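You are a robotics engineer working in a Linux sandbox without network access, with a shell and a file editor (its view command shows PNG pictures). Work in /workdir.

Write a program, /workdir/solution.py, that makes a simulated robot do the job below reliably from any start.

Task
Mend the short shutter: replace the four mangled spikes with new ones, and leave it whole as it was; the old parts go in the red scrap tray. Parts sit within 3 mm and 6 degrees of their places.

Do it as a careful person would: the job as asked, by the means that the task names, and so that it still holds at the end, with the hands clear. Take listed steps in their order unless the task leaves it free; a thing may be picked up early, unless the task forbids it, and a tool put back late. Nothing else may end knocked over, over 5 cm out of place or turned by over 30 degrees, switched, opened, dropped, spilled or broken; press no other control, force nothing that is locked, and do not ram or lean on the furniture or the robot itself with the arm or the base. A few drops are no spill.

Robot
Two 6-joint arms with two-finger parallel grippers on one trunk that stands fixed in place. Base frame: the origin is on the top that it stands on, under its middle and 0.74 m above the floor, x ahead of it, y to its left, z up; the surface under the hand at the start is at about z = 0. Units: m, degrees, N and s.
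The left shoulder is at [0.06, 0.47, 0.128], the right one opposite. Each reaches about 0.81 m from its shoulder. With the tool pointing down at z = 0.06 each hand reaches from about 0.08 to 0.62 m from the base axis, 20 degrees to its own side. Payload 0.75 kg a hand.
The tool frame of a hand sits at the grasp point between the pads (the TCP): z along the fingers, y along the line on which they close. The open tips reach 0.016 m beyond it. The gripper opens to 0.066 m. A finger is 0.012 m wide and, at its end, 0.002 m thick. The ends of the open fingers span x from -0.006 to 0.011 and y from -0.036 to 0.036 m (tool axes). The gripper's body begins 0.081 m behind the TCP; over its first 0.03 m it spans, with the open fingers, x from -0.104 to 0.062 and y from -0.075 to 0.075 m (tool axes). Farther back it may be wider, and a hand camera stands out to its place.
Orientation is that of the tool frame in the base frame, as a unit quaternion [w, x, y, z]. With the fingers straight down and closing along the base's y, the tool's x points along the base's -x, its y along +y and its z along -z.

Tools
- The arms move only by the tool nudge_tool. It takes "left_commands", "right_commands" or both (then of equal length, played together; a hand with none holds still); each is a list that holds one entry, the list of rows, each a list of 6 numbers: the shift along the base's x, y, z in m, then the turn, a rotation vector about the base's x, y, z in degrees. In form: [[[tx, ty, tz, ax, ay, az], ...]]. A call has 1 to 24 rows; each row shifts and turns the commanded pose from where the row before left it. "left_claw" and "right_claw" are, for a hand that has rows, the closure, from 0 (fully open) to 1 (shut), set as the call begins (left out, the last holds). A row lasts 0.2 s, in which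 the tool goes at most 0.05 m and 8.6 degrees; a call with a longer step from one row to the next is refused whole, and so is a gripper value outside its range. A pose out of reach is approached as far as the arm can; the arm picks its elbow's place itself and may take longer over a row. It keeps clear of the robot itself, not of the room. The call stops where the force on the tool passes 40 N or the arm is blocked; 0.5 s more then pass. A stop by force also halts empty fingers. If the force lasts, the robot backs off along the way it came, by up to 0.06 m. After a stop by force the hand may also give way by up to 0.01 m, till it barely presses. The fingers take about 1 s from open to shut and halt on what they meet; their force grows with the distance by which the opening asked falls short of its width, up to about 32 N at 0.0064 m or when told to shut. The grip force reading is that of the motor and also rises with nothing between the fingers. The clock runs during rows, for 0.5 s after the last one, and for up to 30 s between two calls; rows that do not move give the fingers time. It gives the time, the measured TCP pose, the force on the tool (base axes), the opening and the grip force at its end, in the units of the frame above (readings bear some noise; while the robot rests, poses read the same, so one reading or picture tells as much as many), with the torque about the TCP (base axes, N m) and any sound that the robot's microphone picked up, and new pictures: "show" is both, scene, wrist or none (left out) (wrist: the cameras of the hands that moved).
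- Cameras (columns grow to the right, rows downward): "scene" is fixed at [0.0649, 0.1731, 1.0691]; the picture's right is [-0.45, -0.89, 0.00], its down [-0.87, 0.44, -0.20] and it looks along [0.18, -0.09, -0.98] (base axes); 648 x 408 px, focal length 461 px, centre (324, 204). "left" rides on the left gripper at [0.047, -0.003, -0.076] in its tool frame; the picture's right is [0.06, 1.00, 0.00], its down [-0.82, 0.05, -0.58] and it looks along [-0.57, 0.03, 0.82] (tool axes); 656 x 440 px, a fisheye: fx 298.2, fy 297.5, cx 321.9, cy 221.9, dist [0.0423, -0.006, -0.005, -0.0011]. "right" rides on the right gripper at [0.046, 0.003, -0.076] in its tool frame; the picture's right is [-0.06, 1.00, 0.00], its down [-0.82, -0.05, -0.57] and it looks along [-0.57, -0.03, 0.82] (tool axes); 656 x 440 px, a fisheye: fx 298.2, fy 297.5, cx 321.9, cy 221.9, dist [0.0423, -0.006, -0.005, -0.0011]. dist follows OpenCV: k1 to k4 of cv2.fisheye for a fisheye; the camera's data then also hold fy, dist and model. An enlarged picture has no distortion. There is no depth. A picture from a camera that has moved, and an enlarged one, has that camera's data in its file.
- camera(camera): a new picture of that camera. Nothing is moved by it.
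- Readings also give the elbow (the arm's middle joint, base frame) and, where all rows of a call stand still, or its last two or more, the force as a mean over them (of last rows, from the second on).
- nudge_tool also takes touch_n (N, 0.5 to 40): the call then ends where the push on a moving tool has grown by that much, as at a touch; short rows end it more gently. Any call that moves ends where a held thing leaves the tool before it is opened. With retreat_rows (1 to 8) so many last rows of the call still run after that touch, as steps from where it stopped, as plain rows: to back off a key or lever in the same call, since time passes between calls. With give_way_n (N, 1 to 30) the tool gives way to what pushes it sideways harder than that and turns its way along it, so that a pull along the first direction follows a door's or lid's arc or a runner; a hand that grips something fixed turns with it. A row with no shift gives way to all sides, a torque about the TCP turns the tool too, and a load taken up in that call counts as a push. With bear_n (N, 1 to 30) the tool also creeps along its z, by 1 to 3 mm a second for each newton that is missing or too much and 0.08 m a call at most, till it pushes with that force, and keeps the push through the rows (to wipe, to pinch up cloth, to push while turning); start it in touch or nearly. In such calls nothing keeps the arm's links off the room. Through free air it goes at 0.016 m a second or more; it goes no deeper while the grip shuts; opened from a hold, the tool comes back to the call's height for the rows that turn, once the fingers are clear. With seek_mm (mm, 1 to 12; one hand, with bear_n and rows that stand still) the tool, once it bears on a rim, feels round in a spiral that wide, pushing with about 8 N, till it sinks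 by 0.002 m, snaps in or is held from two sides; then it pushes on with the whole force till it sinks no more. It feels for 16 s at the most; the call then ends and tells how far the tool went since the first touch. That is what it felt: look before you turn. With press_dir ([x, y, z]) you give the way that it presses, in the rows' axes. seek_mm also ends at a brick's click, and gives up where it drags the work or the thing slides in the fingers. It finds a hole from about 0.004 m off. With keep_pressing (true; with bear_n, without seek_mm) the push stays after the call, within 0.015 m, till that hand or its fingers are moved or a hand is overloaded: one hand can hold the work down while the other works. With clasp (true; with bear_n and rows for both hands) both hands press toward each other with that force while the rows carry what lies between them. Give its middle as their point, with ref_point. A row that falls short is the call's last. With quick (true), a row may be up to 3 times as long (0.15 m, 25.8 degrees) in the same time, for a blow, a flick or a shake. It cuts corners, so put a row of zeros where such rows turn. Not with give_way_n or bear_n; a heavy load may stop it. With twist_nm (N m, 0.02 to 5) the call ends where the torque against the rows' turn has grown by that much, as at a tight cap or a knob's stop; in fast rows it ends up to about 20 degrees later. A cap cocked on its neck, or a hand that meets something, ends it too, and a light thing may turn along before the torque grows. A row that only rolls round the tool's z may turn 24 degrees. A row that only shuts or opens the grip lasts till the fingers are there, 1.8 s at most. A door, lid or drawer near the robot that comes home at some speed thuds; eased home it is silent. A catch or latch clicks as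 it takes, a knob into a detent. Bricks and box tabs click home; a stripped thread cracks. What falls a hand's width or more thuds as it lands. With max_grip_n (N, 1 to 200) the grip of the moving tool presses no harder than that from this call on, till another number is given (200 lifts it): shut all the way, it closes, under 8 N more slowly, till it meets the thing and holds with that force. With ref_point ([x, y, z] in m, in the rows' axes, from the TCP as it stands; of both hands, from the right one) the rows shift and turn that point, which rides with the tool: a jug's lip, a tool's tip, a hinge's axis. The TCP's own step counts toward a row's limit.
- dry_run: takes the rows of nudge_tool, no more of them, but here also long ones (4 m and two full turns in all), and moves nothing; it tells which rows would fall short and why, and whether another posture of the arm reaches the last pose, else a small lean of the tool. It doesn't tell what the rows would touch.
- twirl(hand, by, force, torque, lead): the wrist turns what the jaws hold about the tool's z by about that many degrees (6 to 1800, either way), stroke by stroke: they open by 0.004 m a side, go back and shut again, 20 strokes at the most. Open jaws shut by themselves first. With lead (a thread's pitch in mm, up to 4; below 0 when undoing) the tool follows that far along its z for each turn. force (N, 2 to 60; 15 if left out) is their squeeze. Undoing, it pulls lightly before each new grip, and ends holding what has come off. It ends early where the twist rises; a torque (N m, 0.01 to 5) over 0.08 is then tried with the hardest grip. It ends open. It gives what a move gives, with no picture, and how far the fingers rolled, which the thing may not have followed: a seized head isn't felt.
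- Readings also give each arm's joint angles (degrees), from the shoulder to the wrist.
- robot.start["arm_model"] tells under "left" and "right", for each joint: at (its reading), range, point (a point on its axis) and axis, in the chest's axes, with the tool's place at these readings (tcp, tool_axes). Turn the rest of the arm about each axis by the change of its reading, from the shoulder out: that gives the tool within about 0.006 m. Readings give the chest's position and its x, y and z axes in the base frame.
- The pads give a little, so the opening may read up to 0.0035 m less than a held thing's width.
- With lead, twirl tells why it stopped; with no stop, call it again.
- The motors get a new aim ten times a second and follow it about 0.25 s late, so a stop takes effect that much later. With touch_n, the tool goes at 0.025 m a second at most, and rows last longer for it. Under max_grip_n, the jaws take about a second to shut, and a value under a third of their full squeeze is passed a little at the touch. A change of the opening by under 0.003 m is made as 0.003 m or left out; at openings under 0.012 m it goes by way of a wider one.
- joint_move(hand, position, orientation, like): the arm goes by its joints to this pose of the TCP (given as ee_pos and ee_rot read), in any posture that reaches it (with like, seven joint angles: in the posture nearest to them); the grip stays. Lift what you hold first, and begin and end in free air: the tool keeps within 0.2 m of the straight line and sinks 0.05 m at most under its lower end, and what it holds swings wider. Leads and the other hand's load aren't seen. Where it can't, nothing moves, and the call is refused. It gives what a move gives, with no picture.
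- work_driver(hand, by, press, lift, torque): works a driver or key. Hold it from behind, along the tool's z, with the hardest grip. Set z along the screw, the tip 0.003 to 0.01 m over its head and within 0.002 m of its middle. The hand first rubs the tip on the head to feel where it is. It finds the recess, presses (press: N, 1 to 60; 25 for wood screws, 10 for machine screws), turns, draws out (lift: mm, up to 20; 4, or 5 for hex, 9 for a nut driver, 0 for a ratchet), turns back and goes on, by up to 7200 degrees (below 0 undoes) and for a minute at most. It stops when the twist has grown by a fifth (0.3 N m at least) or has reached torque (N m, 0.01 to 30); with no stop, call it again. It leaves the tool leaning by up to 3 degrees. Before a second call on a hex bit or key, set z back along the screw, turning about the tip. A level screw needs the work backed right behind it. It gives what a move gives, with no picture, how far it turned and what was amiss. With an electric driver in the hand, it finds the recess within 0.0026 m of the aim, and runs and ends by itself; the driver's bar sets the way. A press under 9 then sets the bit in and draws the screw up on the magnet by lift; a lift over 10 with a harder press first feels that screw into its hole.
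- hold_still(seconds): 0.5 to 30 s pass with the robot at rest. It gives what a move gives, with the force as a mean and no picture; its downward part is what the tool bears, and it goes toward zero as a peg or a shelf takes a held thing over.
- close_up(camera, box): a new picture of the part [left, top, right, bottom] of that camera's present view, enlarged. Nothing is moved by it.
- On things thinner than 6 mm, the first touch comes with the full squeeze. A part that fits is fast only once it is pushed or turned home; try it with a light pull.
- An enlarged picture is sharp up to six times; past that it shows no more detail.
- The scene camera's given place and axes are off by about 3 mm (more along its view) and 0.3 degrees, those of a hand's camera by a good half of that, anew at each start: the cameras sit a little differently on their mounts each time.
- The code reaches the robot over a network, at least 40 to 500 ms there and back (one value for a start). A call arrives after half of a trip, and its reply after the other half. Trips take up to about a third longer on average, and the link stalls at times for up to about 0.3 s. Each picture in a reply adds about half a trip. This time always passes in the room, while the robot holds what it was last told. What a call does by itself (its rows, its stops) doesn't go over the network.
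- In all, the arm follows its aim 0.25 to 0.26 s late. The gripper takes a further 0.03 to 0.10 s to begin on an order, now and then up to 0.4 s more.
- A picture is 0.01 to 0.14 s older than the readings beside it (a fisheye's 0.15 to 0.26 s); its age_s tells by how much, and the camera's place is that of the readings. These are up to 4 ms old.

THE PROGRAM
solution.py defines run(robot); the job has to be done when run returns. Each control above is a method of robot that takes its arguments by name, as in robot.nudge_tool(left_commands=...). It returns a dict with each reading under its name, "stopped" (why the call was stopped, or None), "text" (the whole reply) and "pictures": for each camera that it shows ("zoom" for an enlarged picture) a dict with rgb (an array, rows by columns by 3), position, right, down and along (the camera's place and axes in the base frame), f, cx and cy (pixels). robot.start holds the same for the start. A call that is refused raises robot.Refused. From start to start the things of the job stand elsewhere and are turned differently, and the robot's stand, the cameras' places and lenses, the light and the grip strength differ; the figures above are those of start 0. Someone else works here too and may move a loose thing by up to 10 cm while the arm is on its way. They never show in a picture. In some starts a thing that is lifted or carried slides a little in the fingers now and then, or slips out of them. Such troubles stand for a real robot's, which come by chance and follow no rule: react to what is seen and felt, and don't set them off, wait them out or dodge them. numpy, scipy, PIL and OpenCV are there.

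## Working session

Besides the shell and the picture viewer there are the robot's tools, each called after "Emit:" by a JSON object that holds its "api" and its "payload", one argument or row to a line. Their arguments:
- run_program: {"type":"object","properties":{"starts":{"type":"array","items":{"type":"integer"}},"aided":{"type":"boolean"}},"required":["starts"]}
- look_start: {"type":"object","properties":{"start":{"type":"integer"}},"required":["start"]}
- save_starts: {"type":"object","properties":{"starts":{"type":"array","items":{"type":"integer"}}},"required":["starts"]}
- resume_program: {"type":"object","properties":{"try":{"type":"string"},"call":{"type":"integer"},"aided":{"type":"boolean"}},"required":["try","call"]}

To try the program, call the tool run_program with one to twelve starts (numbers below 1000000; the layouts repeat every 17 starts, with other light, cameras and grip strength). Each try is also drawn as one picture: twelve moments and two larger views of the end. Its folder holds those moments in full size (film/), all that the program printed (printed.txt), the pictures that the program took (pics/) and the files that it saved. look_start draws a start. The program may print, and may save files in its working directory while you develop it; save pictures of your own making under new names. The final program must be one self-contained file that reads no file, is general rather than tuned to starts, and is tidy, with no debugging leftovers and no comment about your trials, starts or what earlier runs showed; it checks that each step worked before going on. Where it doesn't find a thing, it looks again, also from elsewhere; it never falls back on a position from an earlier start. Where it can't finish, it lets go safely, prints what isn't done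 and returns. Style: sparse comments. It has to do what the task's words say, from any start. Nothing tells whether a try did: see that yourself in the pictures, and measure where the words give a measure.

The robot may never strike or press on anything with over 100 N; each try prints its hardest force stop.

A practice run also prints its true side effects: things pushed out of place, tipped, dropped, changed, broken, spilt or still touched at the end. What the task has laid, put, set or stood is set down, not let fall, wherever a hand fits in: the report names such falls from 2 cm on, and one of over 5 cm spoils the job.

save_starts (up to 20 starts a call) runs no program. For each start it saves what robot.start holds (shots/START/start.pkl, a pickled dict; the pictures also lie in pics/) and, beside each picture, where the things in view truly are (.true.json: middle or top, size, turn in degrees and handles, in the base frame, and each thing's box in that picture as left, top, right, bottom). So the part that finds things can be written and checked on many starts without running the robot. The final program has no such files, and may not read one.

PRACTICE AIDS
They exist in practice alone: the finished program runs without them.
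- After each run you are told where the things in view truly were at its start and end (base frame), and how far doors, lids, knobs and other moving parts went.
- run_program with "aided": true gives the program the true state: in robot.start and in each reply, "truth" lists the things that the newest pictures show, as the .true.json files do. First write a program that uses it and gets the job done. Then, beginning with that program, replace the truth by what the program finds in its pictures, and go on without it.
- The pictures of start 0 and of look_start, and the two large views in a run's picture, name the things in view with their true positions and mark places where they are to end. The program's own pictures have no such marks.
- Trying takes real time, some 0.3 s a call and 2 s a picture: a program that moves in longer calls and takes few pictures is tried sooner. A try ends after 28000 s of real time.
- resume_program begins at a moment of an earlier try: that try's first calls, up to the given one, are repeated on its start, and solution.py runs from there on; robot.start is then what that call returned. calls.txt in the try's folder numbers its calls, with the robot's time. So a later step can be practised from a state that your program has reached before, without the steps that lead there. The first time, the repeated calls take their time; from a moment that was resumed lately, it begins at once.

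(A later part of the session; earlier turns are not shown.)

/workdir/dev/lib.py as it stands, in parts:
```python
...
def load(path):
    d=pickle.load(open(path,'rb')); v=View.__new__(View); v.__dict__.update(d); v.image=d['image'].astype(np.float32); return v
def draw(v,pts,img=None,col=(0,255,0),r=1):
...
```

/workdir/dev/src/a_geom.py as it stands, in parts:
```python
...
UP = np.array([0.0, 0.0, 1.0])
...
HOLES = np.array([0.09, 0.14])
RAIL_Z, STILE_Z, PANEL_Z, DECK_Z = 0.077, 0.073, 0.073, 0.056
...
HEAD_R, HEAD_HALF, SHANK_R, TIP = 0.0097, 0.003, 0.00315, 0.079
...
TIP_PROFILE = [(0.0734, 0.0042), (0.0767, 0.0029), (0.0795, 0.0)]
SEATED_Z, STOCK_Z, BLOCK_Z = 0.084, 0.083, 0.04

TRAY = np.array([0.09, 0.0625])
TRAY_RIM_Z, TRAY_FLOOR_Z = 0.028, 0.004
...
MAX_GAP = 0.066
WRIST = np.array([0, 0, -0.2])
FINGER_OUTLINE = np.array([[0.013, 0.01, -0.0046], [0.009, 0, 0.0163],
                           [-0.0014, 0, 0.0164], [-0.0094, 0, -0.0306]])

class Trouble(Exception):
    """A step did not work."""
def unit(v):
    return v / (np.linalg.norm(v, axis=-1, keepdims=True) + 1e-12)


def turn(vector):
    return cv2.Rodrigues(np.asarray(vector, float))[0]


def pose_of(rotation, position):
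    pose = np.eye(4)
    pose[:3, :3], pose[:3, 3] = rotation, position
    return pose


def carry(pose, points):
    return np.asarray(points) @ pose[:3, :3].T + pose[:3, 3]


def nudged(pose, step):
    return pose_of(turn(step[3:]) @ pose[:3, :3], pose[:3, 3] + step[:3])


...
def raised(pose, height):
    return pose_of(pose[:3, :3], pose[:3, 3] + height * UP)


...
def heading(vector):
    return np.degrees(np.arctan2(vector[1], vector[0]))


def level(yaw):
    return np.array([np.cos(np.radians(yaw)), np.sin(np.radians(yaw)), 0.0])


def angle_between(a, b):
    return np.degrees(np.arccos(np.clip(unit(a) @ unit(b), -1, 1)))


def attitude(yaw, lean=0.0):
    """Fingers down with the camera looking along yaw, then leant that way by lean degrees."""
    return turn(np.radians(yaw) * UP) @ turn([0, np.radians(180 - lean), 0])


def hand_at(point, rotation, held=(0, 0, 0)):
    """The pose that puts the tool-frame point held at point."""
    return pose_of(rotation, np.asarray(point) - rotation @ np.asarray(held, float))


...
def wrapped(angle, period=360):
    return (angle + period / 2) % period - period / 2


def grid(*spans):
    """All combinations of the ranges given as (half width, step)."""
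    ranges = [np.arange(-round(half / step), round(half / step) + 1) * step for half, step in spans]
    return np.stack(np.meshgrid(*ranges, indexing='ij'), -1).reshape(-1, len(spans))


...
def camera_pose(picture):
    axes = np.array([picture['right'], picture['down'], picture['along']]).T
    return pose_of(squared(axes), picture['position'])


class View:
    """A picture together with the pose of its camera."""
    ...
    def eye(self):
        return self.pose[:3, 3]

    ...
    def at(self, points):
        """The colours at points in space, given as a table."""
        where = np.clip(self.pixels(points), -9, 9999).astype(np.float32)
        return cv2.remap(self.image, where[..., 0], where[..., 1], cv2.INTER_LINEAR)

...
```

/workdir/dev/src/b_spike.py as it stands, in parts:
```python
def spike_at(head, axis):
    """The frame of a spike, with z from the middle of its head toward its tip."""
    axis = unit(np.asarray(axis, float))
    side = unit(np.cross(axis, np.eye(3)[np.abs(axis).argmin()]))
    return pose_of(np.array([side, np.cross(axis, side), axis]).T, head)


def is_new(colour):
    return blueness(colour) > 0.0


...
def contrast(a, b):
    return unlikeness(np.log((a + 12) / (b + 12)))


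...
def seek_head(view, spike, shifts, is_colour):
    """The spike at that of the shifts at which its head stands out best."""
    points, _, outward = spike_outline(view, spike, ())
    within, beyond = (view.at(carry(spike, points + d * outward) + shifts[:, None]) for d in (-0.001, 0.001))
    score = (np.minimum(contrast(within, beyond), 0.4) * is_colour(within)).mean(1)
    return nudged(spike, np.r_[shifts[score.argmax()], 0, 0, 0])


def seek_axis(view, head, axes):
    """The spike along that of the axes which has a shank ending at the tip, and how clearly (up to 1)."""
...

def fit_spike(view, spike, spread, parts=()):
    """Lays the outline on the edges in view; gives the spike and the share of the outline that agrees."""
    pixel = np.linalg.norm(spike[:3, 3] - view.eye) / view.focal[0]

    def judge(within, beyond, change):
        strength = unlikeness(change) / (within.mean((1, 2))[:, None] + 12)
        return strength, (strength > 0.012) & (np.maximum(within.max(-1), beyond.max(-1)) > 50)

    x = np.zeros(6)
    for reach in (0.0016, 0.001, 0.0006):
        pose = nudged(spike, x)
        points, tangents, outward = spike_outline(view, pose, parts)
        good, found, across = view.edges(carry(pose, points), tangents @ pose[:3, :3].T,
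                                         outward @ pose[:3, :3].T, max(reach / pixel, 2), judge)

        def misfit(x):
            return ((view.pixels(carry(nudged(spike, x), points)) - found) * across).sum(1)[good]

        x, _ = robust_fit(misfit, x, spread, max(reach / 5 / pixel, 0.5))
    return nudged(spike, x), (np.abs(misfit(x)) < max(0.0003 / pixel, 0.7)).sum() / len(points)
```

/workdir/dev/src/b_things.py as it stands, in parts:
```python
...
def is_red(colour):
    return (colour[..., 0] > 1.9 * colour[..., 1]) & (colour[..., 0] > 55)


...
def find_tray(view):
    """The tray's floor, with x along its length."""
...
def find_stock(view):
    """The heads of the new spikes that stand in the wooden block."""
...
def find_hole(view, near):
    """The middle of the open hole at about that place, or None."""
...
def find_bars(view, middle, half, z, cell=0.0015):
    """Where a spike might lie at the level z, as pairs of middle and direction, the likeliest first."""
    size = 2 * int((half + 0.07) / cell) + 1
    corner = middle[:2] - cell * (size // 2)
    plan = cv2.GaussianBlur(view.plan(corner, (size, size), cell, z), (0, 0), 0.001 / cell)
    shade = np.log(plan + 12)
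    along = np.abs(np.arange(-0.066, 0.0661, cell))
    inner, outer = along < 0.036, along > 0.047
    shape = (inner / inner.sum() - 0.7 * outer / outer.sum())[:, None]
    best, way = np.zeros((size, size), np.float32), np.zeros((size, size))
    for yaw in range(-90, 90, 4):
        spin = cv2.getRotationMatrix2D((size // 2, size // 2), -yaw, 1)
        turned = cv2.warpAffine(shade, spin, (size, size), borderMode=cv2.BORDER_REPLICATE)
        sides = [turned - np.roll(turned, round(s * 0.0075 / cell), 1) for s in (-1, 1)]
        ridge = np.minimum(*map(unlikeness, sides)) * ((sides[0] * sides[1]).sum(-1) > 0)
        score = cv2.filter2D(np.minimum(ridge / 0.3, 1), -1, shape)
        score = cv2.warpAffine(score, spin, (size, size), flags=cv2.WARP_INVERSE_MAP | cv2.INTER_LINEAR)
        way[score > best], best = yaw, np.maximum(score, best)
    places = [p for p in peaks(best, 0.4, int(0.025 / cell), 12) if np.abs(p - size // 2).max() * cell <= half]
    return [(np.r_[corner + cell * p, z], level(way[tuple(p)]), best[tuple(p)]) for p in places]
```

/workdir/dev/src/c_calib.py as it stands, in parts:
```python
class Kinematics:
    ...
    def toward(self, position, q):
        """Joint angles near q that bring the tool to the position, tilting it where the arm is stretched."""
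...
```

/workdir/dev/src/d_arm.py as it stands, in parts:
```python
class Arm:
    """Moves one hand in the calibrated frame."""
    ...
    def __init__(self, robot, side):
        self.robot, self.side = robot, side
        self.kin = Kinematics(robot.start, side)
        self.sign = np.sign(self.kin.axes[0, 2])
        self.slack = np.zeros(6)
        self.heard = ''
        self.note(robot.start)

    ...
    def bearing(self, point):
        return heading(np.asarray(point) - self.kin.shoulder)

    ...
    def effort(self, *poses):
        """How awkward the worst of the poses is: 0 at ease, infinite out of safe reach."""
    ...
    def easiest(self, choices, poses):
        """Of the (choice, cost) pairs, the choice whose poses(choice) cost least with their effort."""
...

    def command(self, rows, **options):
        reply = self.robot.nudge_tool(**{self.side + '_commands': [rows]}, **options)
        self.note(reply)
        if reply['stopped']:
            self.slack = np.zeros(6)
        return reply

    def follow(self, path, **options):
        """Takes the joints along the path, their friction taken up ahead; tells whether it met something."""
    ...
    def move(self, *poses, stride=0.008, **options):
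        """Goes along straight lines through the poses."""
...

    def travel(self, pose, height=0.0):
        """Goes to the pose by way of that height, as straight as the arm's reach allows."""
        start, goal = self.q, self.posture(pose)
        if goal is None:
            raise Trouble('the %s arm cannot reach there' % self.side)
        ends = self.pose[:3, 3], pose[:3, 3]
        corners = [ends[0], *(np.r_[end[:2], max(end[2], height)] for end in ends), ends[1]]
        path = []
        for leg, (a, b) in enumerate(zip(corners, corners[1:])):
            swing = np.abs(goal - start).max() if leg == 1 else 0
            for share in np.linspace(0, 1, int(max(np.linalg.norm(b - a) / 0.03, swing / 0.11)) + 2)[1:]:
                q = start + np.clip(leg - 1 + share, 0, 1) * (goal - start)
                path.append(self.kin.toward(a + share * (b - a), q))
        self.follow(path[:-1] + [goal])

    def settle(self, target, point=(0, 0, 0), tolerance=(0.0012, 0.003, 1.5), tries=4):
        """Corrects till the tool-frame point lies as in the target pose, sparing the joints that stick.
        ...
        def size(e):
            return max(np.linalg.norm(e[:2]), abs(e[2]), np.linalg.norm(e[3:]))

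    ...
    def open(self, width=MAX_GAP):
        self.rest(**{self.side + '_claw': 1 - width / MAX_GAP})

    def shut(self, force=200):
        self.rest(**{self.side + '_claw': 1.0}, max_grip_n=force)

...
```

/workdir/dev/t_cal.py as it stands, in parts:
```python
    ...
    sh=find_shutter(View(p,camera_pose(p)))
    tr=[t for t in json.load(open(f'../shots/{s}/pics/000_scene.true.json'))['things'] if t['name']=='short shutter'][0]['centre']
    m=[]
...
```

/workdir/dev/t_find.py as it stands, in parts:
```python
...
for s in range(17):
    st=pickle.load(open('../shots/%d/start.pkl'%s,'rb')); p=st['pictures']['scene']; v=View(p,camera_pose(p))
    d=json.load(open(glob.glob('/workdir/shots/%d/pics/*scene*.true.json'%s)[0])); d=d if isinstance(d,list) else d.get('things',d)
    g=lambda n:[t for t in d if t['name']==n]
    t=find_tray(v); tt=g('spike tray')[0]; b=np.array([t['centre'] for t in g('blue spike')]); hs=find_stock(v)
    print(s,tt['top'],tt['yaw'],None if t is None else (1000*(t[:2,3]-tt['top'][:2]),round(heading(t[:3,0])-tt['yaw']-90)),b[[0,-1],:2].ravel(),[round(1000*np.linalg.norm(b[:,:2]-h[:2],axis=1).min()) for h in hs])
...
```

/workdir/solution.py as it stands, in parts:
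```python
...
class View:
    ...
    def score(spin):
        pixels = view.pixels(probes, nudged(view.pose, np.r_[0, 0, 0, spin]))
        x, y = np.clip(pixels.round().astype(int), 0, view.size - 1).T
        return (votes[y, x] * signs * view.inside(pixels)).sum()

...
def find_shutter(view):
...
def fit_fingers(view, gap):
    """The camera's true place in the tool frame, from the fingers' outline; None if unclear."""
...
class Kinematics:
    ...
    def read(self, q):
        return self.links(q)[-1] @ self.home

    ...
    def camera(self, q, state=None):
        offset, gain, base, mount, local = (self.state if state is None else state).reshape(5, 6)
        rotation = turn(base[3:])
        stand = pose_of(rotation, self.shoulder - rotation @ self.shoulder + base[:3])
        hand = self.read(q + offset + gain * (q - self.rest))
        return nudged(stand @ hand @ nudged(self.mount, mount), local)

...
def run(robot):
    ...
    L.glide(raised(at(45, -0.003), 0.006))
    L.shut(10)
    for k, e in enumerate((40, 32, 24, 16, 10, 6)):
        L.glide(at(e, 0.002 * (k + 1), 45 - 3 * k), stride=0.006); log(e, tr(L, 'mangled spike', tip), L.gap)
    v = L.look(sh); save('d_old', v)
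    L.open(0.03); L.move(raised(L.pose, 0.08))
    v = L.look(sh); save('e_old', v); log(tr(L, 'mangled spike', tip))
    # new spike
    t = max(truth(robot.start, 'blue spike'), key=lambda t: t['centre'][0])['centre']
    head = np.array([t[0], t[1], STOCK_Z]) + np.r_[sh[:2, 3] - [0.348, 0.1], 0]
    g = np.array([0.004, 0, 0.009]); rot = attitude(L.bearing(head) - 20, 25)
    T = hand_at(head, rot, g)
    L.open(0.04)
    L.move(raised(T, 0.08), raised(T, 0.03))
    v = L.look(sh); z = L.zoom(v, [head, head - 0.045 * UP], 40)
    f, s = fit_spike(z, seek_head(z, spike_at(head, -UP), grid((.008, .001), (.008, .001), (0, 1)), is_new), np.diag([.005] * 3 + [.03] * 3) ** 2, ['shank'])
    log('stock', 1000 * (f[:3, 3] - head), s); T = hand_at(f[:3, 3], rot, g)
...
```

```bash
cd /workdir/dev; python3 - <<'E'
p='src/b_spike.py'; s=open(p).read()
s=s.replace('''    """The spike at that of the shifts at which its head stands out best."""''','''    """The spike at that of the shifts at which its head stands out best, and how clearly (up to 1)."""''')
s=s.replace('''    score = (np.minimum(contrast(within, beyond), 0.4) * is_colour(within)).mean(1)
    return nudged(spike, np.r_[shifts[score.argmax()], 0, 0, 0])''','''    score = (np.minimum(contrast(within, beyond) / 0.4, 1) * is_colour(within)).mean(1)
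    return nudged(spike, np.r_[shifts[score.argmax()], 0, 0, 0]), score.max()''')
s=s.replace('''def fit_spike(view, spike, spread, parts=()):''','''def fit_spike(view, spike, parts=(), sway=0.03):''')
s=s.replace('''    x = np.zeros(6)
    for reach in (0.0016''','''    x, spread = np.zeros(6), np.diag([0.005] * 3 + [sway] * 3) ** 2
    for reach in (0.0016''')
s=s.rstrip()+'''


def fit_standing(view, head):
    """The new spike that stands in the block with its head about there, or None."""
    shifts = grid((0.008, 0.001), (0.008, 0.001), (0.003, 0.003))
    spike, clarity = seek_head(view, spike_at(head, -UP), shifts, is_new)
    spike, share = fit_spike(view, spike, ['shank'])
    note('standing', 1000 * (spike[:3, 3] - head), clarity, share)
    return spike if clarity > 0.5 and share > 0.6 and abs(spike[2, 3] - STOCK_Z) < 0.008 else None


def fit_held(view, tool, held):
    """Where the new spike that is held by its head sits in the tool frame, or None."""
    shifts = grid((0.009, 0.0005), (0.004, 0.002)) @ np.array([view.pose[:3, 1], unit(carry(tool, held[:3, 3]) - view.eye)])
    spike, _ = seek_head(view, tool @ held, shifts, is_new)
    swings, skews = np.radians(grid((24, 0.5), (5, 0.4))).T
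    swings = swings + np.radians(swing_of(held))
    axes = unit(np.c_[np.sin(swings), np.tan(skews), np.cos(swings)]) @ tool[:3, :3].T
    spike, clarity = seek_axis(view, spike[:3, 3], axes)
    spike, share = fit_spike(view, spike, ['shank', 'tip'])
    found = np.linalg.inv(tool) @ spike
    note('held', 1000 * found[:3, 3], swing_of(found), np.degrees(found[1, 2]), clarity, share)
    return found if clarity > 0.55 and share > 0.55 else None


def fit_lying(view, middle, way, is_colour):
    """The spike that lies about there along that line, or None."""
    best, most = None, 0.45
    for sense in (way, -way):
        shifts = grid((0.016, 0.001), (0.003, 0.001)) @ np.array([sense, np.cross(UP, sense)])
        guess = spike_at(middle - 0.04 * sense + 0.003 * UP, sense - LYING_DIP * UP)
        spike, clarity = seek_head(view, guess, shifts, is_colour)
        axes = unit(np.array([level(heading(sense) + d) - LYING_DIP * UP for d in np.arange(-9, 9.1, 0.5)]))
        spike, length = seek_axis(view, spike[:3, 3], axes)
        note('lying', 1000 * spike[:3, 3], heading(spike[:3, 2]), clarity, length)
        if length > 0.45 and clarity > most:
            best, most = spike, clarity
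    return best


'''
s=s.replace('''def is_new''','''def swing_of(held):
    """By how many degrees a held spike is swung from the fingers' line toward the camera's side."""
    return np.degrees(np.arctan2(held[0, 2], held[2, 2]))


def is_new''')
open(p,'w').write(s)
p='src/b_things.py'; s=open(p).read()
s=s.replace("level(way[tuple(p)]), best[tuple(p)]) for","level(way[tuple(p)])) for")
s=s.rstrip()+'''


def free_lane(view, tray, yaw):
    """Where in the tray a spike's tip is best set down, for the spike to lie behind it along yaw."""
    strip = (grid((0.06, 0.008), (0.016, 0.008)) - [0.052, 0]) @ np.array([level(yaw), level(yaw + 90)])
    tips = carry(tray, grid((0.08, 0.004), (0.056, 0.004), (0, 1)))
    room = (TRAY - np.abs(carry(np.linalg.inv(tray), tips[:, None] + strip)[..., :2])).min((1, 2))
    free = is_red(view.at(tips[:, None] + strip)).mean(1)
    return tips[(60 * np.minimum(room, 0.018) + 2 * room + free).argmax()]


'''
open(p,'w').write(s)
p='src/a_geom.py'; s=open(p).read()
s=s.replace("SEATED_Z, STOCK_Z, BLOCK_Z = 0.084, 0.083, 0.04\n","SEATED_Z, STOCK_Z, BLOCK_Z = 0.084, 0.083, 0.04\nLYING_DIP = 0.085\n")
s=s.replace("WRIST = np.array([0, 0, -0.2])\n","WRIST = np.array([0, 0, -0.2])\nFINGER_END = np.array([[0.009, 0, 0.0163], [-0.0014, 0, 0.0163]])\n")
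open(p,'w').write(s)
E
cat > src/e_job.py <<'E'
def grip_point(lean, depth):
    """The point between the pads that lies depth above the fingers' lowest corner at that lean."""
    a = np.radians(lean)
    return np.array([0.0045, 0, FINGER_END[0, 2] - (depth - 0.0045 * np.sin(a)) / np.cos(a)])


def sight_point(distance):
    """The tool-frame point that the hand's camera sees clear of the fingers at that distance."""
    return np.array([0.047 - 0.16 * distance, 0, distance - 0.076])


def upright(held, hole, yaw, height):
    """The pose that holds the spike upright with its tip that high over the hole."""
    rotation = attitude(yaw, swing_of(held))
    rotation = turn(np.cross(rotation @ held[:3, 2], -UP)) @ rotation
    return hand_at(hole + height * UP, rotation, carry(held, TIP * UP))


def lowering(held, tip, yaw, share):
    """Poses that keep the tip on the ground and, as share goes to 1, lower the head behind it."""
    rise = np.radians(np.interp(share, (0, 1), (min(45 + swing_of(held), 80), 5.5)))
    head = tip - (TIP * np.cos(rise) + 0.014 * share) * level(yaw) + (0.003 + TIP * np.sin(rise)) * UP
    return hand_at(head, attitude(yaw, 45 - 28 * share), held[:3, 3])


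class Job:
    EMPTY_Z, LADEN_Z = 0.155, 0.195
    STOCK_GRIP = np.array([0.004, 0, 0.005])

    def __init__(self, robot):
        self.robot = robot
        self.left, self.right = Arm(robot, 'left'), Arm(robot, 'right')
        self.busy = self.shutter = self.tray = None
        self.stock, self.strays = [], []
        self.seated, self.scrapped = set(), 0

    # Getting about

    def park(self, arm):
        self.go(arm, pose_of(attitude(0, 5), [0.3, -0.5 * arm.sign, 0.28]))

    def use(self, arm):
        if self.busy not in (None, arm):
            self.park(self.busy)
        self.busy = arm

    def go(self, arm, pose):
        arm.travel(pose, self.EMPTY_Z if arm.held is None else self.LADEN_Z)

    def choose(self, arm, choices, poses):
        choice = arm.easiest(choices, poses)
        if choice is None:
            raise Trouble('out of the reach of the %s arm' % arm.side)
        return choice

    def descend(self, arm, pose, point):
        arm.move(raised(pose, 0.012))
        arm.settle(raised(pose, 0.012), point)
        arm.move(pose, stride=0.006)
        arm.settle(pose, point, (0.002, 0.001, 2), tries=2)

    def grasp(self, arm, spike, least, most):
        arm.shut()
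        if not least < arm.gap < most:
            raise Trouble('the fingers missed the spike')
        arm.held = np.linalg.inv(arm.pose) @ spike

    def release(self, arm, width):
        arm.check_load()
        arm.held = None
        arm.open(width)
        arm.move(raised(arm.pose, 0.03))

    def persist(self, step, *details):
        """Tries a step a few times, lifting the hand clear after each failure."""
        for left in range(4, -1, -1):
            try:
                return step(*details)
            except (Trouble, self.robot.Refused) as trouble:
                note('TROUBLE', step.__name__, trouble)
                if not left:
                    raise Trouble(trouble)
                self.withdraw(self.busy)

    def withdraw(self, arm):
        if arm.held is None:
            arm.open(0.03)
        height = self.EMPTY_Z if arm.held is None else self.LADEN_Z
        if arm.pose[2, 3] < height:
            arm.rise(height)

    # Looking

    def scene(self):
        picture = self.robot.camera(camera='scene')['pictures']['scene']
        return View(picture, camera_pose(picture))

    def survey(self, arm, target, distance, yaw=None, lean=10):
        """Looks at the target from that distance, along about that yaw."""
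        yaw = arm.bearing(target) if yaw is None else yaw

        def poses(choice):
            return [hand_at(target, attitude(*choice), sight_point(distance))]

        choices = [((yaw + d, tilt), (d / 40) ** 2 + ((tilt - lean) / 25) ** 2)
                   for d in range(-120, 121, 20) for tilt in range(0, 41, 10)]
        self.go(arm, *poses(self.choose(arm, choices, poses)))
        return arm.look(self.shutter)

    def prepare(self):
        for arm in (self.left, self.right):
            mount = fit_fingers(View(self.robot.start['pictures'][arm.side], arm.kin.mount), arm.gap)
            arm.kin.mount = arm.kin.mount if mount is None else mount
        for arm in sorted((self.left, self.right), key=lambda arm: abs(arm.pose[1, 3])):
            self.park(arm)
        view = self.scene()
        self.shutter, self.tray, self.stock = find_shutter(view), find_tray(view), find_stock(view)
        if self.shutter is None:
            raise Trouble('the shutter was not found')
        for arm in (self.left, self.right):
            self.calibrate(arm)

    def calibrate(self, arm):
        self.use(arm)
        side, good = -arm.sign, 0
        for x, y, distance, turned, lean in ((-0.03, 0.15, 0.26, 0, 5), (-0.08, 0.1, 0.2, 30, 10), (0.03, 0.07, 0.21, -30, 25),
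                                             (0.0, 0.1, 0.3, 0, 10), (0.05, 0.15, 0.24, 20, 10), (-0.06, 0.16, 0.2, -30, 20)):
            target = carry(self.shutter, [x, side * y, RAIL_Z])
            good += self.survey(arm, target, distance, arm.bearing(target) + side * turned, lean).anchored
            if good == 3:
                return
        raise Trouble('the %s hand does not make out the shutter' % arm.side)

    def hole(self, corner):
        return carry(self.shutter, [*(HOLES * corner), RAIL_Z])

    # Old spikes

    def pull(self, arm, corner, least_lean=0):
        """Draws the spike out of that hole by its head; tells whether there was one."""
        self.use(arm)
        hole = self.hole(corner)
        head = np.r_[hole[:2], SEATED_Z]

        def poses(choice):
            pose = hand_at(head, attitude(*choice), grip_point(choice[1], 0.0068))
            return pose, raised(pose, 0.088)

        choices = [((arm.bearing(hole) + d, lean), lean / 20 + abs(d) / 30)
                   for d in (0, -25, 25) for lean in range(least_lean, 41, 5)]
        yaw, lean = self.choose(arm, choices, poses)
        pose, point = poses((yaw, lean))[0], grip_point(lean, 0.0068)
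        arm.open(0.034)
        self.go(arm, raised(pose, 0.04))
        view = arm.zoom(arm.look(self.shutter), [head], 50)
        if find_hole(view, hole) is not None:
            return False
        spike, share = fit_spike(view, spike_at(head, -UP), sway=0.001)
        note('seated', 1000 * (spike[:3, 3] - head), share, yaw, lean)
        self.descend(arm, pose, point)
        self.grasp(arm, spike_at(head, -UP), 0.015, 0.021)
        try:
            arm.move(raised(pose, 0.04), stride=0.003)
            if arm.pose[2, 3] < pose[2, 3] + 0.015:
                raise Trouble('the spike does not come out')
        except Trouble:
            arm.held = None
            raise
        arm.move(raised(pose, 0.088))
        return True

    def lay(self, arm, tip, yaw):
        """Lays the spike that hangs by its head down flat; it turns in a light grip."""
        poses = [lowering(arm.held, tip, yaw, share) for share in np.linspace(0, 1, 8)]
        self.go(arm, raised(poses[0], 0.03))
        arm.move(raised(poses[0], 0.006))
        arm.shut(10)
        arm.move(*poses[1:5], stride=0.006)
        arm.move(*poses[5:], stride=0.006)
        arm.settle(poses[-1], arm.held[:3, 3], (0.01, 0.002, 6), tries=1)
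        self.release(arm, 0.027)

    def lay_on_panel(self, arm):
        middle = np.clip(0.02 - self.shutter[1, 3], -0.05, 0.05)
        tip = carry(self.shutter, [0, middle - 0.052, PANEL_Z])
        self.lay(arm, tip, heading(-self.shutter[:3, 1]))
        return carry(self.shutter, [0, middle, PANEL_Z])

    def look_at_tray(self):
        arm = self.right
        guesses = [np.array([x, y, 0]) for y in (-0.25, -0.38) for x in (0.35, 0.22, 0.45)]
        for guess in ([] if self.tray is None else [self.tray[:3, 3]]) + guesses:
            for _ in range(3):
                view = self.survey(arm, guess, 0.29, yaw=70)
                tray = find_tray(view)
                if tray is None:
                    break
                self.tray, moved = tray, np.linalg.norm((tray[:3, 3] - guess)[:2])
                if moved < 0.025:
                    return view
                guess = tray[:3, 3]
        raise Trouble('the red tray was not found')

    def scrap(self, arm, flat):
        """Lays the held spike, which hangs by its head or is held flat, in the tray."""
        view = self.look_at_tray()
        tray, held = self.tray, arm.held
        lean = swing_of(held) % 180 - 90

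        def poses(yaw):
            tip = free_lane(view, tray, yaw)
            if not flat:
                return raised(lowering(held, tip, yaw, 0), 0.03), lowering(held, tip, yaw, 1)
            return [hand_at(tip - 0.05 * level(yaw) + 0.008 * UP, attitude(yaw, flat[0]), grip_point(flat[0], 0.0052))]

        choices = [(heading(tray[:3, 0]) + d, (wrapped(d, 180) / 30) ** 2) for d in range(0, 360, 15)]
        yaw = self.choose(arm, choices, poses)
        if flat:
            pose = poses(yaw)[0]
            self.go(arm, raised(pose, 0.05))
            arm.move(raised(pose, 0.02))
            arm.move(pose, stride=0.005, touch_n=4)
            self.release(arm, 0.016)
        else:
            self.lay(arm, free_lane(view, tray, yaw), yaw)
        self.scrapped += 1

    def pick_lying(self, arm, near):
        self.use(arm)
        arm.open(0.03)
        view = self.survey(arm, near, 0.19)
        level_z = near[2] + 0.0065
        for middle, way in find_bars(view, near, 0.07, level_z)[:4]:
            spike = fit_lying(arm.zoom(view, [middle - 0.055 * way, middle + 0.055 * way]), middle, way, is_old)
            if spike is not None:
                break
        else:
            raise Trouble('the lying spike was not found')
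        middle = carry(spike, 0.036 * UP)

        def poses(choice):
            pose = hand_at(middle, attitude(*choice), grip_point(choice[1], 0.0052))
            return pose, raised(pose, 0.06)

        choices = [((heading(way) + d, lean), lean / 30) for d in (0, 180) for lean in range(0, 41, 10)]
        yaw, lean = self.choose(arm, choices, poses)
        pose = poses((yaw, lean))[0]
        self.go(arm, raised(pose, 0.04))
        self.descend(arm, pose, grip_point(lean, 0.0052))
        self.grasp(arm, spike, 0.002, 0.012)
        arm.move(raised(pose, 0.06))
        return lean,

    def remove(self, corner):
        arm = self.left if corner[1] > 0 else self.right
        if not self.persist(self.pull, arm, corner):
            return
        flat = None
        if arm is self.left:
            flat = self.persist(self.pick_lying, self.right, self.lay_on_panel(arm))
        self.scrap(self.right, flat)

    # New spikes

    def insertion_yaw(self, arm, held, hole):
        return arm.easiest([(arm.bearing(hole) + d, abs(d) / 30) for d in (0, -20, 20)],
                           lambda yaw: [upright(held, hole, yaw, height) for height in (0.028, -0.065)])

    def lean_for(self, corner):
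        """How far the left hand has to lean to stand a spike in that hole; None if too far."""
        hole = self.hole(corner)
        for lean in (25, 29, 33, 37):
            held = spike_at(self.STOCK_GRIP, level(0) * np.tan(np.radians(lean)) + UP)
            if self.left.effort(upright(held, hole, self.left.bearing(hole), 0.028)) < 0.5:
                return lean
        return None

    def stock_places(self):
        """Where new spikes may stand: as last seen, then as the scene's camera and the hand's see them."""
        yield self.stock
        self.park(self.left)
        yield find_stock(self.scene())
        for x, y in ((0.33, 0.4), (0.33, 0.52), (0.33, 0.3), (0.48, 0.4), (0.2, 0.3)):
            yield find_stock(self.survey(self.left, np.array([x, y, STOCK_Z]), 0.24, yaw=-70))

    def fetch(self, lean):
        """Takes a new spike out of the block by its head."""
        arm = self.left
        self.use(arm)
        arm.open(0.04)

        def poses(choice):
            pose = hand_at(choice[0], attitude(choice[1], lean), self.STOCK_GRIP)
            return pose, raised(pose, 0.1)

        for heads in self.stock_places():
            self.stock = list(heads)
            for _ in range(6):
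                choices = [((head, arm.bearing(head) + d), (d / 90) ** 2 - head[0])
                           for head in self.stock for d in range(-120, 121, 20)]
                choice = arm.easiest(choices, poses)
                if choice is None:
                    break
                head, yaw = choice
                self.go(arm, raised(poses(choice)[0], 0.04))
                view = arm.look(self.shutter)
                seen = find_stock(view)
                self.stock = [h for h in self.stock if np.linalg.norm(h - head) > 0.025]
                head = min(seen + [head + UP], key=lambda h: np.linalg.norm(h - choice[0]))
                if np.linalg.norm(head - choice[0]) > 0.02:
                    self.stock = seen or self.stock
                    continue
                spike = fit_standing(arm.zoom(view, [head, head - 0.045 * UP], 40), head)
                if spike is not None:
                    pose = poses((spike[:3, 3], yaw))[0]
                    self.descend(arm, pose, self.STOCK_GRIP)
                    self.grasp(arm, spike, 0.015, 0.021)
                    arm.move(raised(pose, 0.02))
                    arm.move(raised(pose, 0.05))
                    return
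        raise Trouble('no new spike was found')

    def measure(self, arm, hole):
        """Finds the held spike in the hand, and the hole under it, in one picture."""
        view, tool = arm.look(self.shutter), arm.pose
        view = arm.zoom(view, [*carry(tool @ arm.held, [-0.012 * UP, (TIP + 0.02) * UP]), hole])
        held, seen = fit_held(view, tool, arm.held), find_hole(view, hole)
        note('hole', None if seen is None else 1000 * (seen - hole))
        if held is None or seen is None:
            raise Trouble('the spike or its hole is not in sight')
        arm.held = held
        return seen

    def insert(self, arm, corner):
        """Guides the held spike down into the hole and lets it go."""
        hole = self.hole(corner)
        yaw = self.insertion_yaw(arm, arm.held, hole)
        if yaw is None:
            raise Trouble('the hole is out of reach')
        self.go(arm, upright(arm.held, hole, yaw, 0.028))
        for _ in range(3):
            hole = self.measure(arm, hole)
            if angle_between(arm.pose[:3, :3] @ arm.held[:3, 2], -UP) < 4:
                break
            arm.move(upright(arm.held, hole, yaw, 0.028))

        def pose(height):
            return upright(arm.held, hole, yaw, height)

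        tip = carry(arm.held, TIP * UP)
        arm.move(pose(0.015))
        arm.move(pose(0.007))
        arm.settle(pose(0.007), tip, (0.001, 0.003, 1.2))
        deepest = max(RAIL_Z + 0.003 - carry(pose(0), FINGER_END)[:, 2].min(), SEATED_Z + 0.003 - TIP - RAIL_Z)
        for height in (-0.012, -0.028, -0.045, deepest):
            if arm.move(pose(height), stride=0.005, touch_n=5):
                raise Trouble('the spike does not go in')
        self.release(arm, 0.03)

    def press(self, arm, corner):
        """Presses the spike home with the shut fingers, till it snaps in."""
        self.use(arm)
        hole = self.hole(corner)
        top = np.r_[hole[:2], SEATED_Z + HEAD_HALF]

        def poses(choice):
            pose = hand_at(top, attitude(*choice), FINGER_END[0] - [0.001 if choice[1] else 0.005, 0, 0])
            return pose, raised(pose, 0.04)

        choices = [((arm.bearing(hole) + d, lean), lean / 20 + abs(d) / 30) for d in (0, -25, 25) for lean in range(0, 41, 5)]
        pose = poses(self.choose(arm, choices, poses))[0]
        arm.shut()
        self.go(arm, raised(pose, 0.04))
        view = arm.zoom(arm.look(self.shutter), [top], 50)
        if find_hole(view, hole) is not None:
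            raise Trouble('the hole is empty')
        arm.move(raised(pose, 0.012), touch_n=5)
        arm.settle(raised(pose, 0.012), FINGER_END[0])
        arm.heard = ''
        for force in (7, 15, 24):
            arm.move(raised(pose, -0.006 - 0.001 * force), stride=0.004, touch_n=force)
            if 'snap' in arm.heard:
                break
        height = arm.pose[2, 3] - pose[2, 3]
        note('pressed', force, arm.heard, 1000 * height)
        arm.move(raised(pose, 0.04))
        if 'snap' not in arm.heard and abs(height) > 0.003:
            raise Trouble('the spike does not go home')
        self.seated.add(corner)

    def fill(self, corner):
        self.persist(self.fetch, self.lean_for(corner) or 37)
        self.persist(self.insert, self.left, corner)

    def mend(self):
        near, far = (-1, -1), (1, -1)
        self.prepare()
        self.remove(near)
        self.fill(near)
        self.remove(far)
        if self.lean_for(far) is None:
            self.persist(self.pull, self.right, near, 25)
            self.persist(self.insert, self.right, far)
            self.fill(near)
        else:
            self.fill(far)
        for corner in (far, near):
            self.persist(self.press, self.right, corner)
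        for corner in ((1, 1), (-1, 1)):
            self.remove(corner)
            self.fill(corner)
            self.persist(self.press, self.left, corner)


def run(robot):
    job = Job(robot)
    try:
        job.mend()
    except (Trouble, robot.Refused) as trouble:
        print('Not finished:', trouble)
    if job.busy is not None:
        job.withdraw(job.busy)
        job.park(job.busy)
E
python3 - <<'E'
p='/workdir/dev/src/d_arm.py'; s=open(p).read()
s=s.replace("        self.heard = ''\n","        self.heard, self.held = '', None\n")
s=s.replace('''    def command(self''','''    def check_load(self):
        if self.held is not None and self.gap < 0.002:
            self.held = None
            raise Trouble('the spike slipped out of the fingers')

    def command(self''')
s=s.replace('''            self.slack = np.zeros(6)
        return reply''','''            self.slack = np.zeros(6)
        self.check_load()
        return reply''')
s=s.replace('''    def travel(self''','''    def rise(self, height):
        here, path = self.pose[:3, 3], [self.q]
        for z in np.arange(here[2], height + 0.01, 0.01)[1:]:
            path.append(self.kin.toward(np.r_[here[:2], z], path[-1]))
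        self.follow(path[1:])

    def travel(self''')
open(p,'w').write(s)
E
cat > dbg.py <<'E'


import pickle, time, traceback
np.set_printoptions(precision=2, suppress=True, linewidth=200)
_U = np.r_[[1000] * 3, [57.3] * 3]
_log = open('log.txt', 'w')
_n = [0, 0]
def note(*a):
    print(*[('%.2f' % x) if isinstance(x, (float, np.floating)) else x for x in a], file=_log, flush=True)
def save(name, view, **more):
    pickle.dump(dict(pose=view.pose, image=view.raw, focal=view.focal, middle=view.middle, size=view.size, fisheye=view.fisheye, **more), open(name + '.pkl', 'wb'))
_vi = View.__init__
def vi(self, picture, pose):
    _vi(self, picture, pose); self.raw = cv2.imencode('.jpg', np.asarray(picture['rgb'], np.uint8)[:, :, ::-1], [1, 97])[1]
View.__init__ = vi
_cmd = Arm.command
def command(self, rows, **o):
    real = self.robot
    class Spy:
        def nudge_tool(_, **k):
            r = real.nudge_tool(**k); _n[0] += 1
            self.note(r); self.heard = self.heard[:len(self.heard) - len(str(r.get('heard', '')))]
            P = self.pose
            note('   ', _n[0], self.side[0], 't', r['time_s'], 'n', len(rows), 'p', (1000 * P[:3, 3]).round(1), 'yaw %.0f ln %.1f' % (heading(P[:3, 1]) - 90, angle_between(P[:3, 2], -UP)), 'F', r[self.side + '_wrist_force'], 'g', self.gap,
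                 'HEARD ' + str(r['heard']) if 'heard' in r else '', 'STOP ' + r['stopped'][:110] if r['stopped'] else '', 'SHORT ' + ' '.join(l for l in r['text'].split('\n') if 'short' in l and 'shutter' not in l)[:200] if any('short' in l and 'shutter' not in l for l in r['text'].split('\n')) else '')
            if 'truth' in r and o.get('show'): note('    truth', [(t['name'][0], t['centre'], t.get('tilt')) for t in r['truth'] if t['name'].endswith(' spike') and (t.get('tilt', 0) > 2 or t['centre'][2] > 0.0465)])
            return r
    self.robot = Spy()
    try: return _cmd(self, rows, **o)
    finally: self.robot = real
Arm.command = command
def _pic(kind, v, **more):
    _n[1] += 1; name = 'v%03d_%s' % (_n[1], kind); save(name, v, **more); return name
_look, _zoom, _scene = Arm.look, Arm.zoom, Job.scene
def look(self, sh):
    v = _look(self, sh); r = self.kin.report
    note('  look', _pic(self.side[0], v, tool=self.pose, shutter=sh, held=self.held), v.anchored, r[0], r[1], r[2] * _U, r[3]); return v
def zoom(self, *a):
    v = _zoom(self, *a); _n[0] += 1; note('  zoom', _pic('z', v, tool=self.pose, held=self.held)); return v
def scene(self):
    v = _scene(self); _n[0] += 1; note('  scene', _pic('s', v)); return v
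Arm.look, Arm.zoom, Job.scene = look, zoom, scene
def _wrap(name):
    f = getattr(Job, name)
    def g(self, *a, **k):
        note('==', name, *[x.side if isinstance(x, Arm) else x for x in a if not isinstance(x, View) and np.size(x) < 5])
        return f(self, *a, **k)
    g.__name__ = name; setattr(Job, name, g)
for _f in ('calibrate', 'pull', 'lay', 'scrap', 'pick_lying', 'fetch', 'insert', 'press', 'park', 'withdraw', 'gather', 'erect', 'inspect', 'hunt'):
    if hasattr(Job, _f): _wrap(_f)
E
cat > build.sh <<'E'
cd /workdir/dev; cat src/*.py dbg.py > ../solution.py; python3 -c "import ast;ast.parse(open('../solution.py').read())"
E
python3 - <<'E'
p='/workdir/dev/lib.py'; s=open(p).read()
s=s.replace("v.image=d['image'].astype(np.float32); return v","v.image=d['image'].astype(np.float32) if d['image'].ndim==3 else cv2.GaussianBlur(cv2.imdecode(d['image'],1)[:,:,::-1].astype(np.float32),(0,0),0.7); return v")
s+="def note(*a): print(*a)\n"
open(p,'w').write(s)
E
cat > t_plan.py <<'E'
from lib import *
import json,time
for s in range(17):
    st=pickle.load(open('../shots/%d/start.pkl'%s,'rb'))
    d=json.load(open(glob.glob('/workdir/shots/%d/pics/*scene*.true.json'%s)[0])); d=d if isinstance(d,list) else d.get('things',d)
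    g=lambda n:[t for t in d if t['name']==n]
    J=Job(type('R',(),{'start':st})); J.shutter=pose_of(np.eye(3),[*g('short shutter')[0]['centre'][:2],0]); t0=time.time()
    o=[[J.lean_for(c) for c in ((-1,-1),(1,-1),(1,1),(-1,1))]]
    for c in ((-1,-1),(1,-1),(1,1),(-1,1)):
        arm=J.left if c[1]>0 else J.right; hole=J.hole(c); head=np.r_[hole[:2],SEATED_Z]
        def poses(ch):
            p=hand_at(head,attitude(*ch),grip_point(ch[1],.0068)); return p,raised(p,.088)
        ch=arm.easiest([((arm.bearing(hole)+dd,l),l/20+abs(dd)/30) for dd in (0,-25,25) for l in range(0,41,5)],poses); o.append((ch[1],round(arm.effort(*poses(ch)),1)))
    arm=J.left; r=[]
    for b in sorted(g('blue spike'),key=lambda t:t['centre'][0])[:2]:
      for lean in (25,37):
        head=np.r_[b['centre'][:2],STOCK_Z]
        def poses(y):
            p=hand_at(head,attitude(y,lean),J.STOCK_GRIP); return p,raised(p,.1)
        y=arm.easiest([(arm.bearing(head)+dd,(dd/90)**2) for dd in range(-120,121,20)],poses); r.append(None if y is None else (round(y),round(arm.effort(*poses(y)),1)))
    arm=J.right; t=g('spike tray')[0]; held=spike_at([.0045,0,.01],UP)
    def poses(y):
        tip=np.array(t['top'])+.05*level(y); return raised(lowering(held,tip,y,0),.03),lowering(held,tip,y,1)
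    y=arm.easiest([(t['yaw']+90+dd,(wrapped(dd,180)/30)**2) for dd in range(0,360,15)],poses); r.append(('tray',None if y is None else (y-t['yaw']-90,round(arm.effort(*poses(y)),1))))
    arm=J.left; mid=np.clip(0.02-J.shutter[1,3],-.05,.05); tip=carry(J.shutter,[0,mid-.052,PANEL_Z]); r.append(('panel',round(arm.effort(raised(lowering(held,tip,-90,0),.03),lowering(held,tip,-90,1)),1)))
    print(s,*str((o,r)).replace('np.float64','').split(),'%.1fs'%(time.time()-t0))
E
python3 t_plan.py
```

```text
0 ([[25, 29, 25, 25], (0, 0.0), (15, (0.1)), (0, 0.0), (0, 0.0)], [(35, (0.2)), (35, (0.3)), (-1, (0.2)), (19, (0.2)), ('tray', (0.0, (0.3))), ('panel', (0.0))]) 0.2s
1 ([[25, 25, 25, 25], (0, (0.2)), (25, (0.1)), (0, 0.0), (0, 0.0)], [(67, (0.4)), (67, (0.5)), (-39, (0.2)), (61, (0.2)), ('tray', (0.0, (0.1))), ('panel', (0.0))]) 0.3s
2 ([[25, 25, 25, None], (0, (0.0)), (20, (0.0)), (0, 0.0), (0, 0.0)], [(68, (0.6)), (68, (0.7)), (57, (0.4)), (57, (0.5)), ('tray', (0.0, (0.2))), ('panel', (0.0))]) 0.3s
3 ([[25, 29, 25, 25], (0, 0.0), (15, (0.1)), (0, 0.0), (0, 0.0)], [(42, (0.2)), (42, (0.4)), (3, (0.2)), (23, (0.2)), ('tray', (0.0, (0.2))), ('panel', (0.0))]) 0.2s
4 ([[33, None, 25, 25], (0, 0.0), (0, (0.0)), (0, (0.0)), (0, 0.0)], [(12, (0.4)), (12, (0.5)), (2, (0.3)), (22, (0.2)), ('tray', (0.0, (0.3))), ('panel', (0.0))]) 0.3s
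5 ([[25, 29, 25, 25], (0, 0.0), (15, (0.1)), (0, 0.0), (0, 0.0)], [(16, (0.2)), (16, (0.4)), (-39, (0.0)), (21, (0.1)), ('tray', (0.0, (0.2))), ('panel', (0.0))]) 0.2s
6 ([[25, 29, 25, 25], (0, 0.0), (15, (0.1)), (0, 0.0), (0, 0.0)], [(43, (0.6)), (43, (0.7)), (23, (0.3)), (43, (0.2)), ('tray', (0.0, (0.4))), ('panel', (0.0))]) 0.3s
7 ([[25, 29, 25, 25], (0, 0.0), (15, (0.1)), (0, 0.0), (0, 0.0)], [(46, (0.3)), (46, (0.4)), (-54, (0.1)), (26, (0.3)), ('tray', (0.0, (0.2))), ('panel', (0.0))]) 0.2s
8 ([[25, 29, 25, 25], (0, 0.0), (15, (0.1)), (0, 0.0), (0, 0.0)], [(7, (0.0)), (27, (0.0)), (12, (0.0)), (32, (0.0)), ('tray', (0.0, (0.4))), ('panel', (0.0))]) 0.2s
9 ([[25, 29, 25, 25], (0, 0.0), (15, (0.1)), (0, 0.0), (0, 0.0)], [(-24, (0.0)), (36, (0.0)), (-26, (0.0)), (34, (0.0)), ('tray', (0.0, (0.2))), ('panel', (0.0))]) 0.2s
10 ([[25, 29, 25, 25], (0, 0.0), (15, (0.1)), (0, 0.0), (0, 0.0)], [(9, (0.0)), (29, (0.0)), (10, (0.0)), (30, (0.0)), ('tray', (0.0, (0.2))), ('panel', (0.0))]) 0.3s
11 ([[33, None, 25, 25], (0, 0.0), (0, (0.0)), (0, (0.0)), (0, 0.0)], [(-72, (0.2)), (28, (0.2)), (-47, (0.1)), (13, (0.1)), ('tray', (0.0, (0.3))), ('panel', (0.0))]) 0.3s
12 ([[25, None, 25, 25], (0, 0.0), (5, (0.1)), (0, 0.0), (0, 0.0)], [(4, (0.4)), (4, (0.5)), (15, (0.1)), (15, (0.3)), ('tray', (0.0, (0.3))), ('panel', (0.0))]) 0.3s
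13 ([[25, None, 25, 25], (0, 0.0), (5, (0.2)), (0, 0.0), (0, 0.0)], [(11, (0.2)), (31, (0.2)), (-41, (0.1)), (19, (0.2)), ('tray', (345.0, (0.2))), ('panel', (0.0))]) 0.2s
14 ([[25, 25, 25, 25], (0, (0.2)), (25, (0.1)), (0, 0.0), (0, 0.0)], [(-29, (0.0)), (-49, (0.0)), (-27, (0.0)), (-47, (0.0)), ('tray', (0.0, (0.2))), ('panel', (0.0))]) 0.2s
15 ([[25, 29, 25, 25], (0, 0.0), (15, (0.1)), (0, 0.0), (0, 0.0)], [(51, (0.5)), (51, (0.6)), (28, (0.2)), (48, (0.2)), ('tray', (0.0, (0.4))), ('panel', (0.0))]) 0.2s
16 ([[33, None, 25, 25], (0, 0.0), (0, (0.0)), (0, (0.0)), (0, 0.0)], [(10, (0.3)), (10, (0.4)), (-83, (0.1)), (-3, (0.4)), ('tray', (0.0, (0.3))), ('panel', (0.0))]) 0.2s
```

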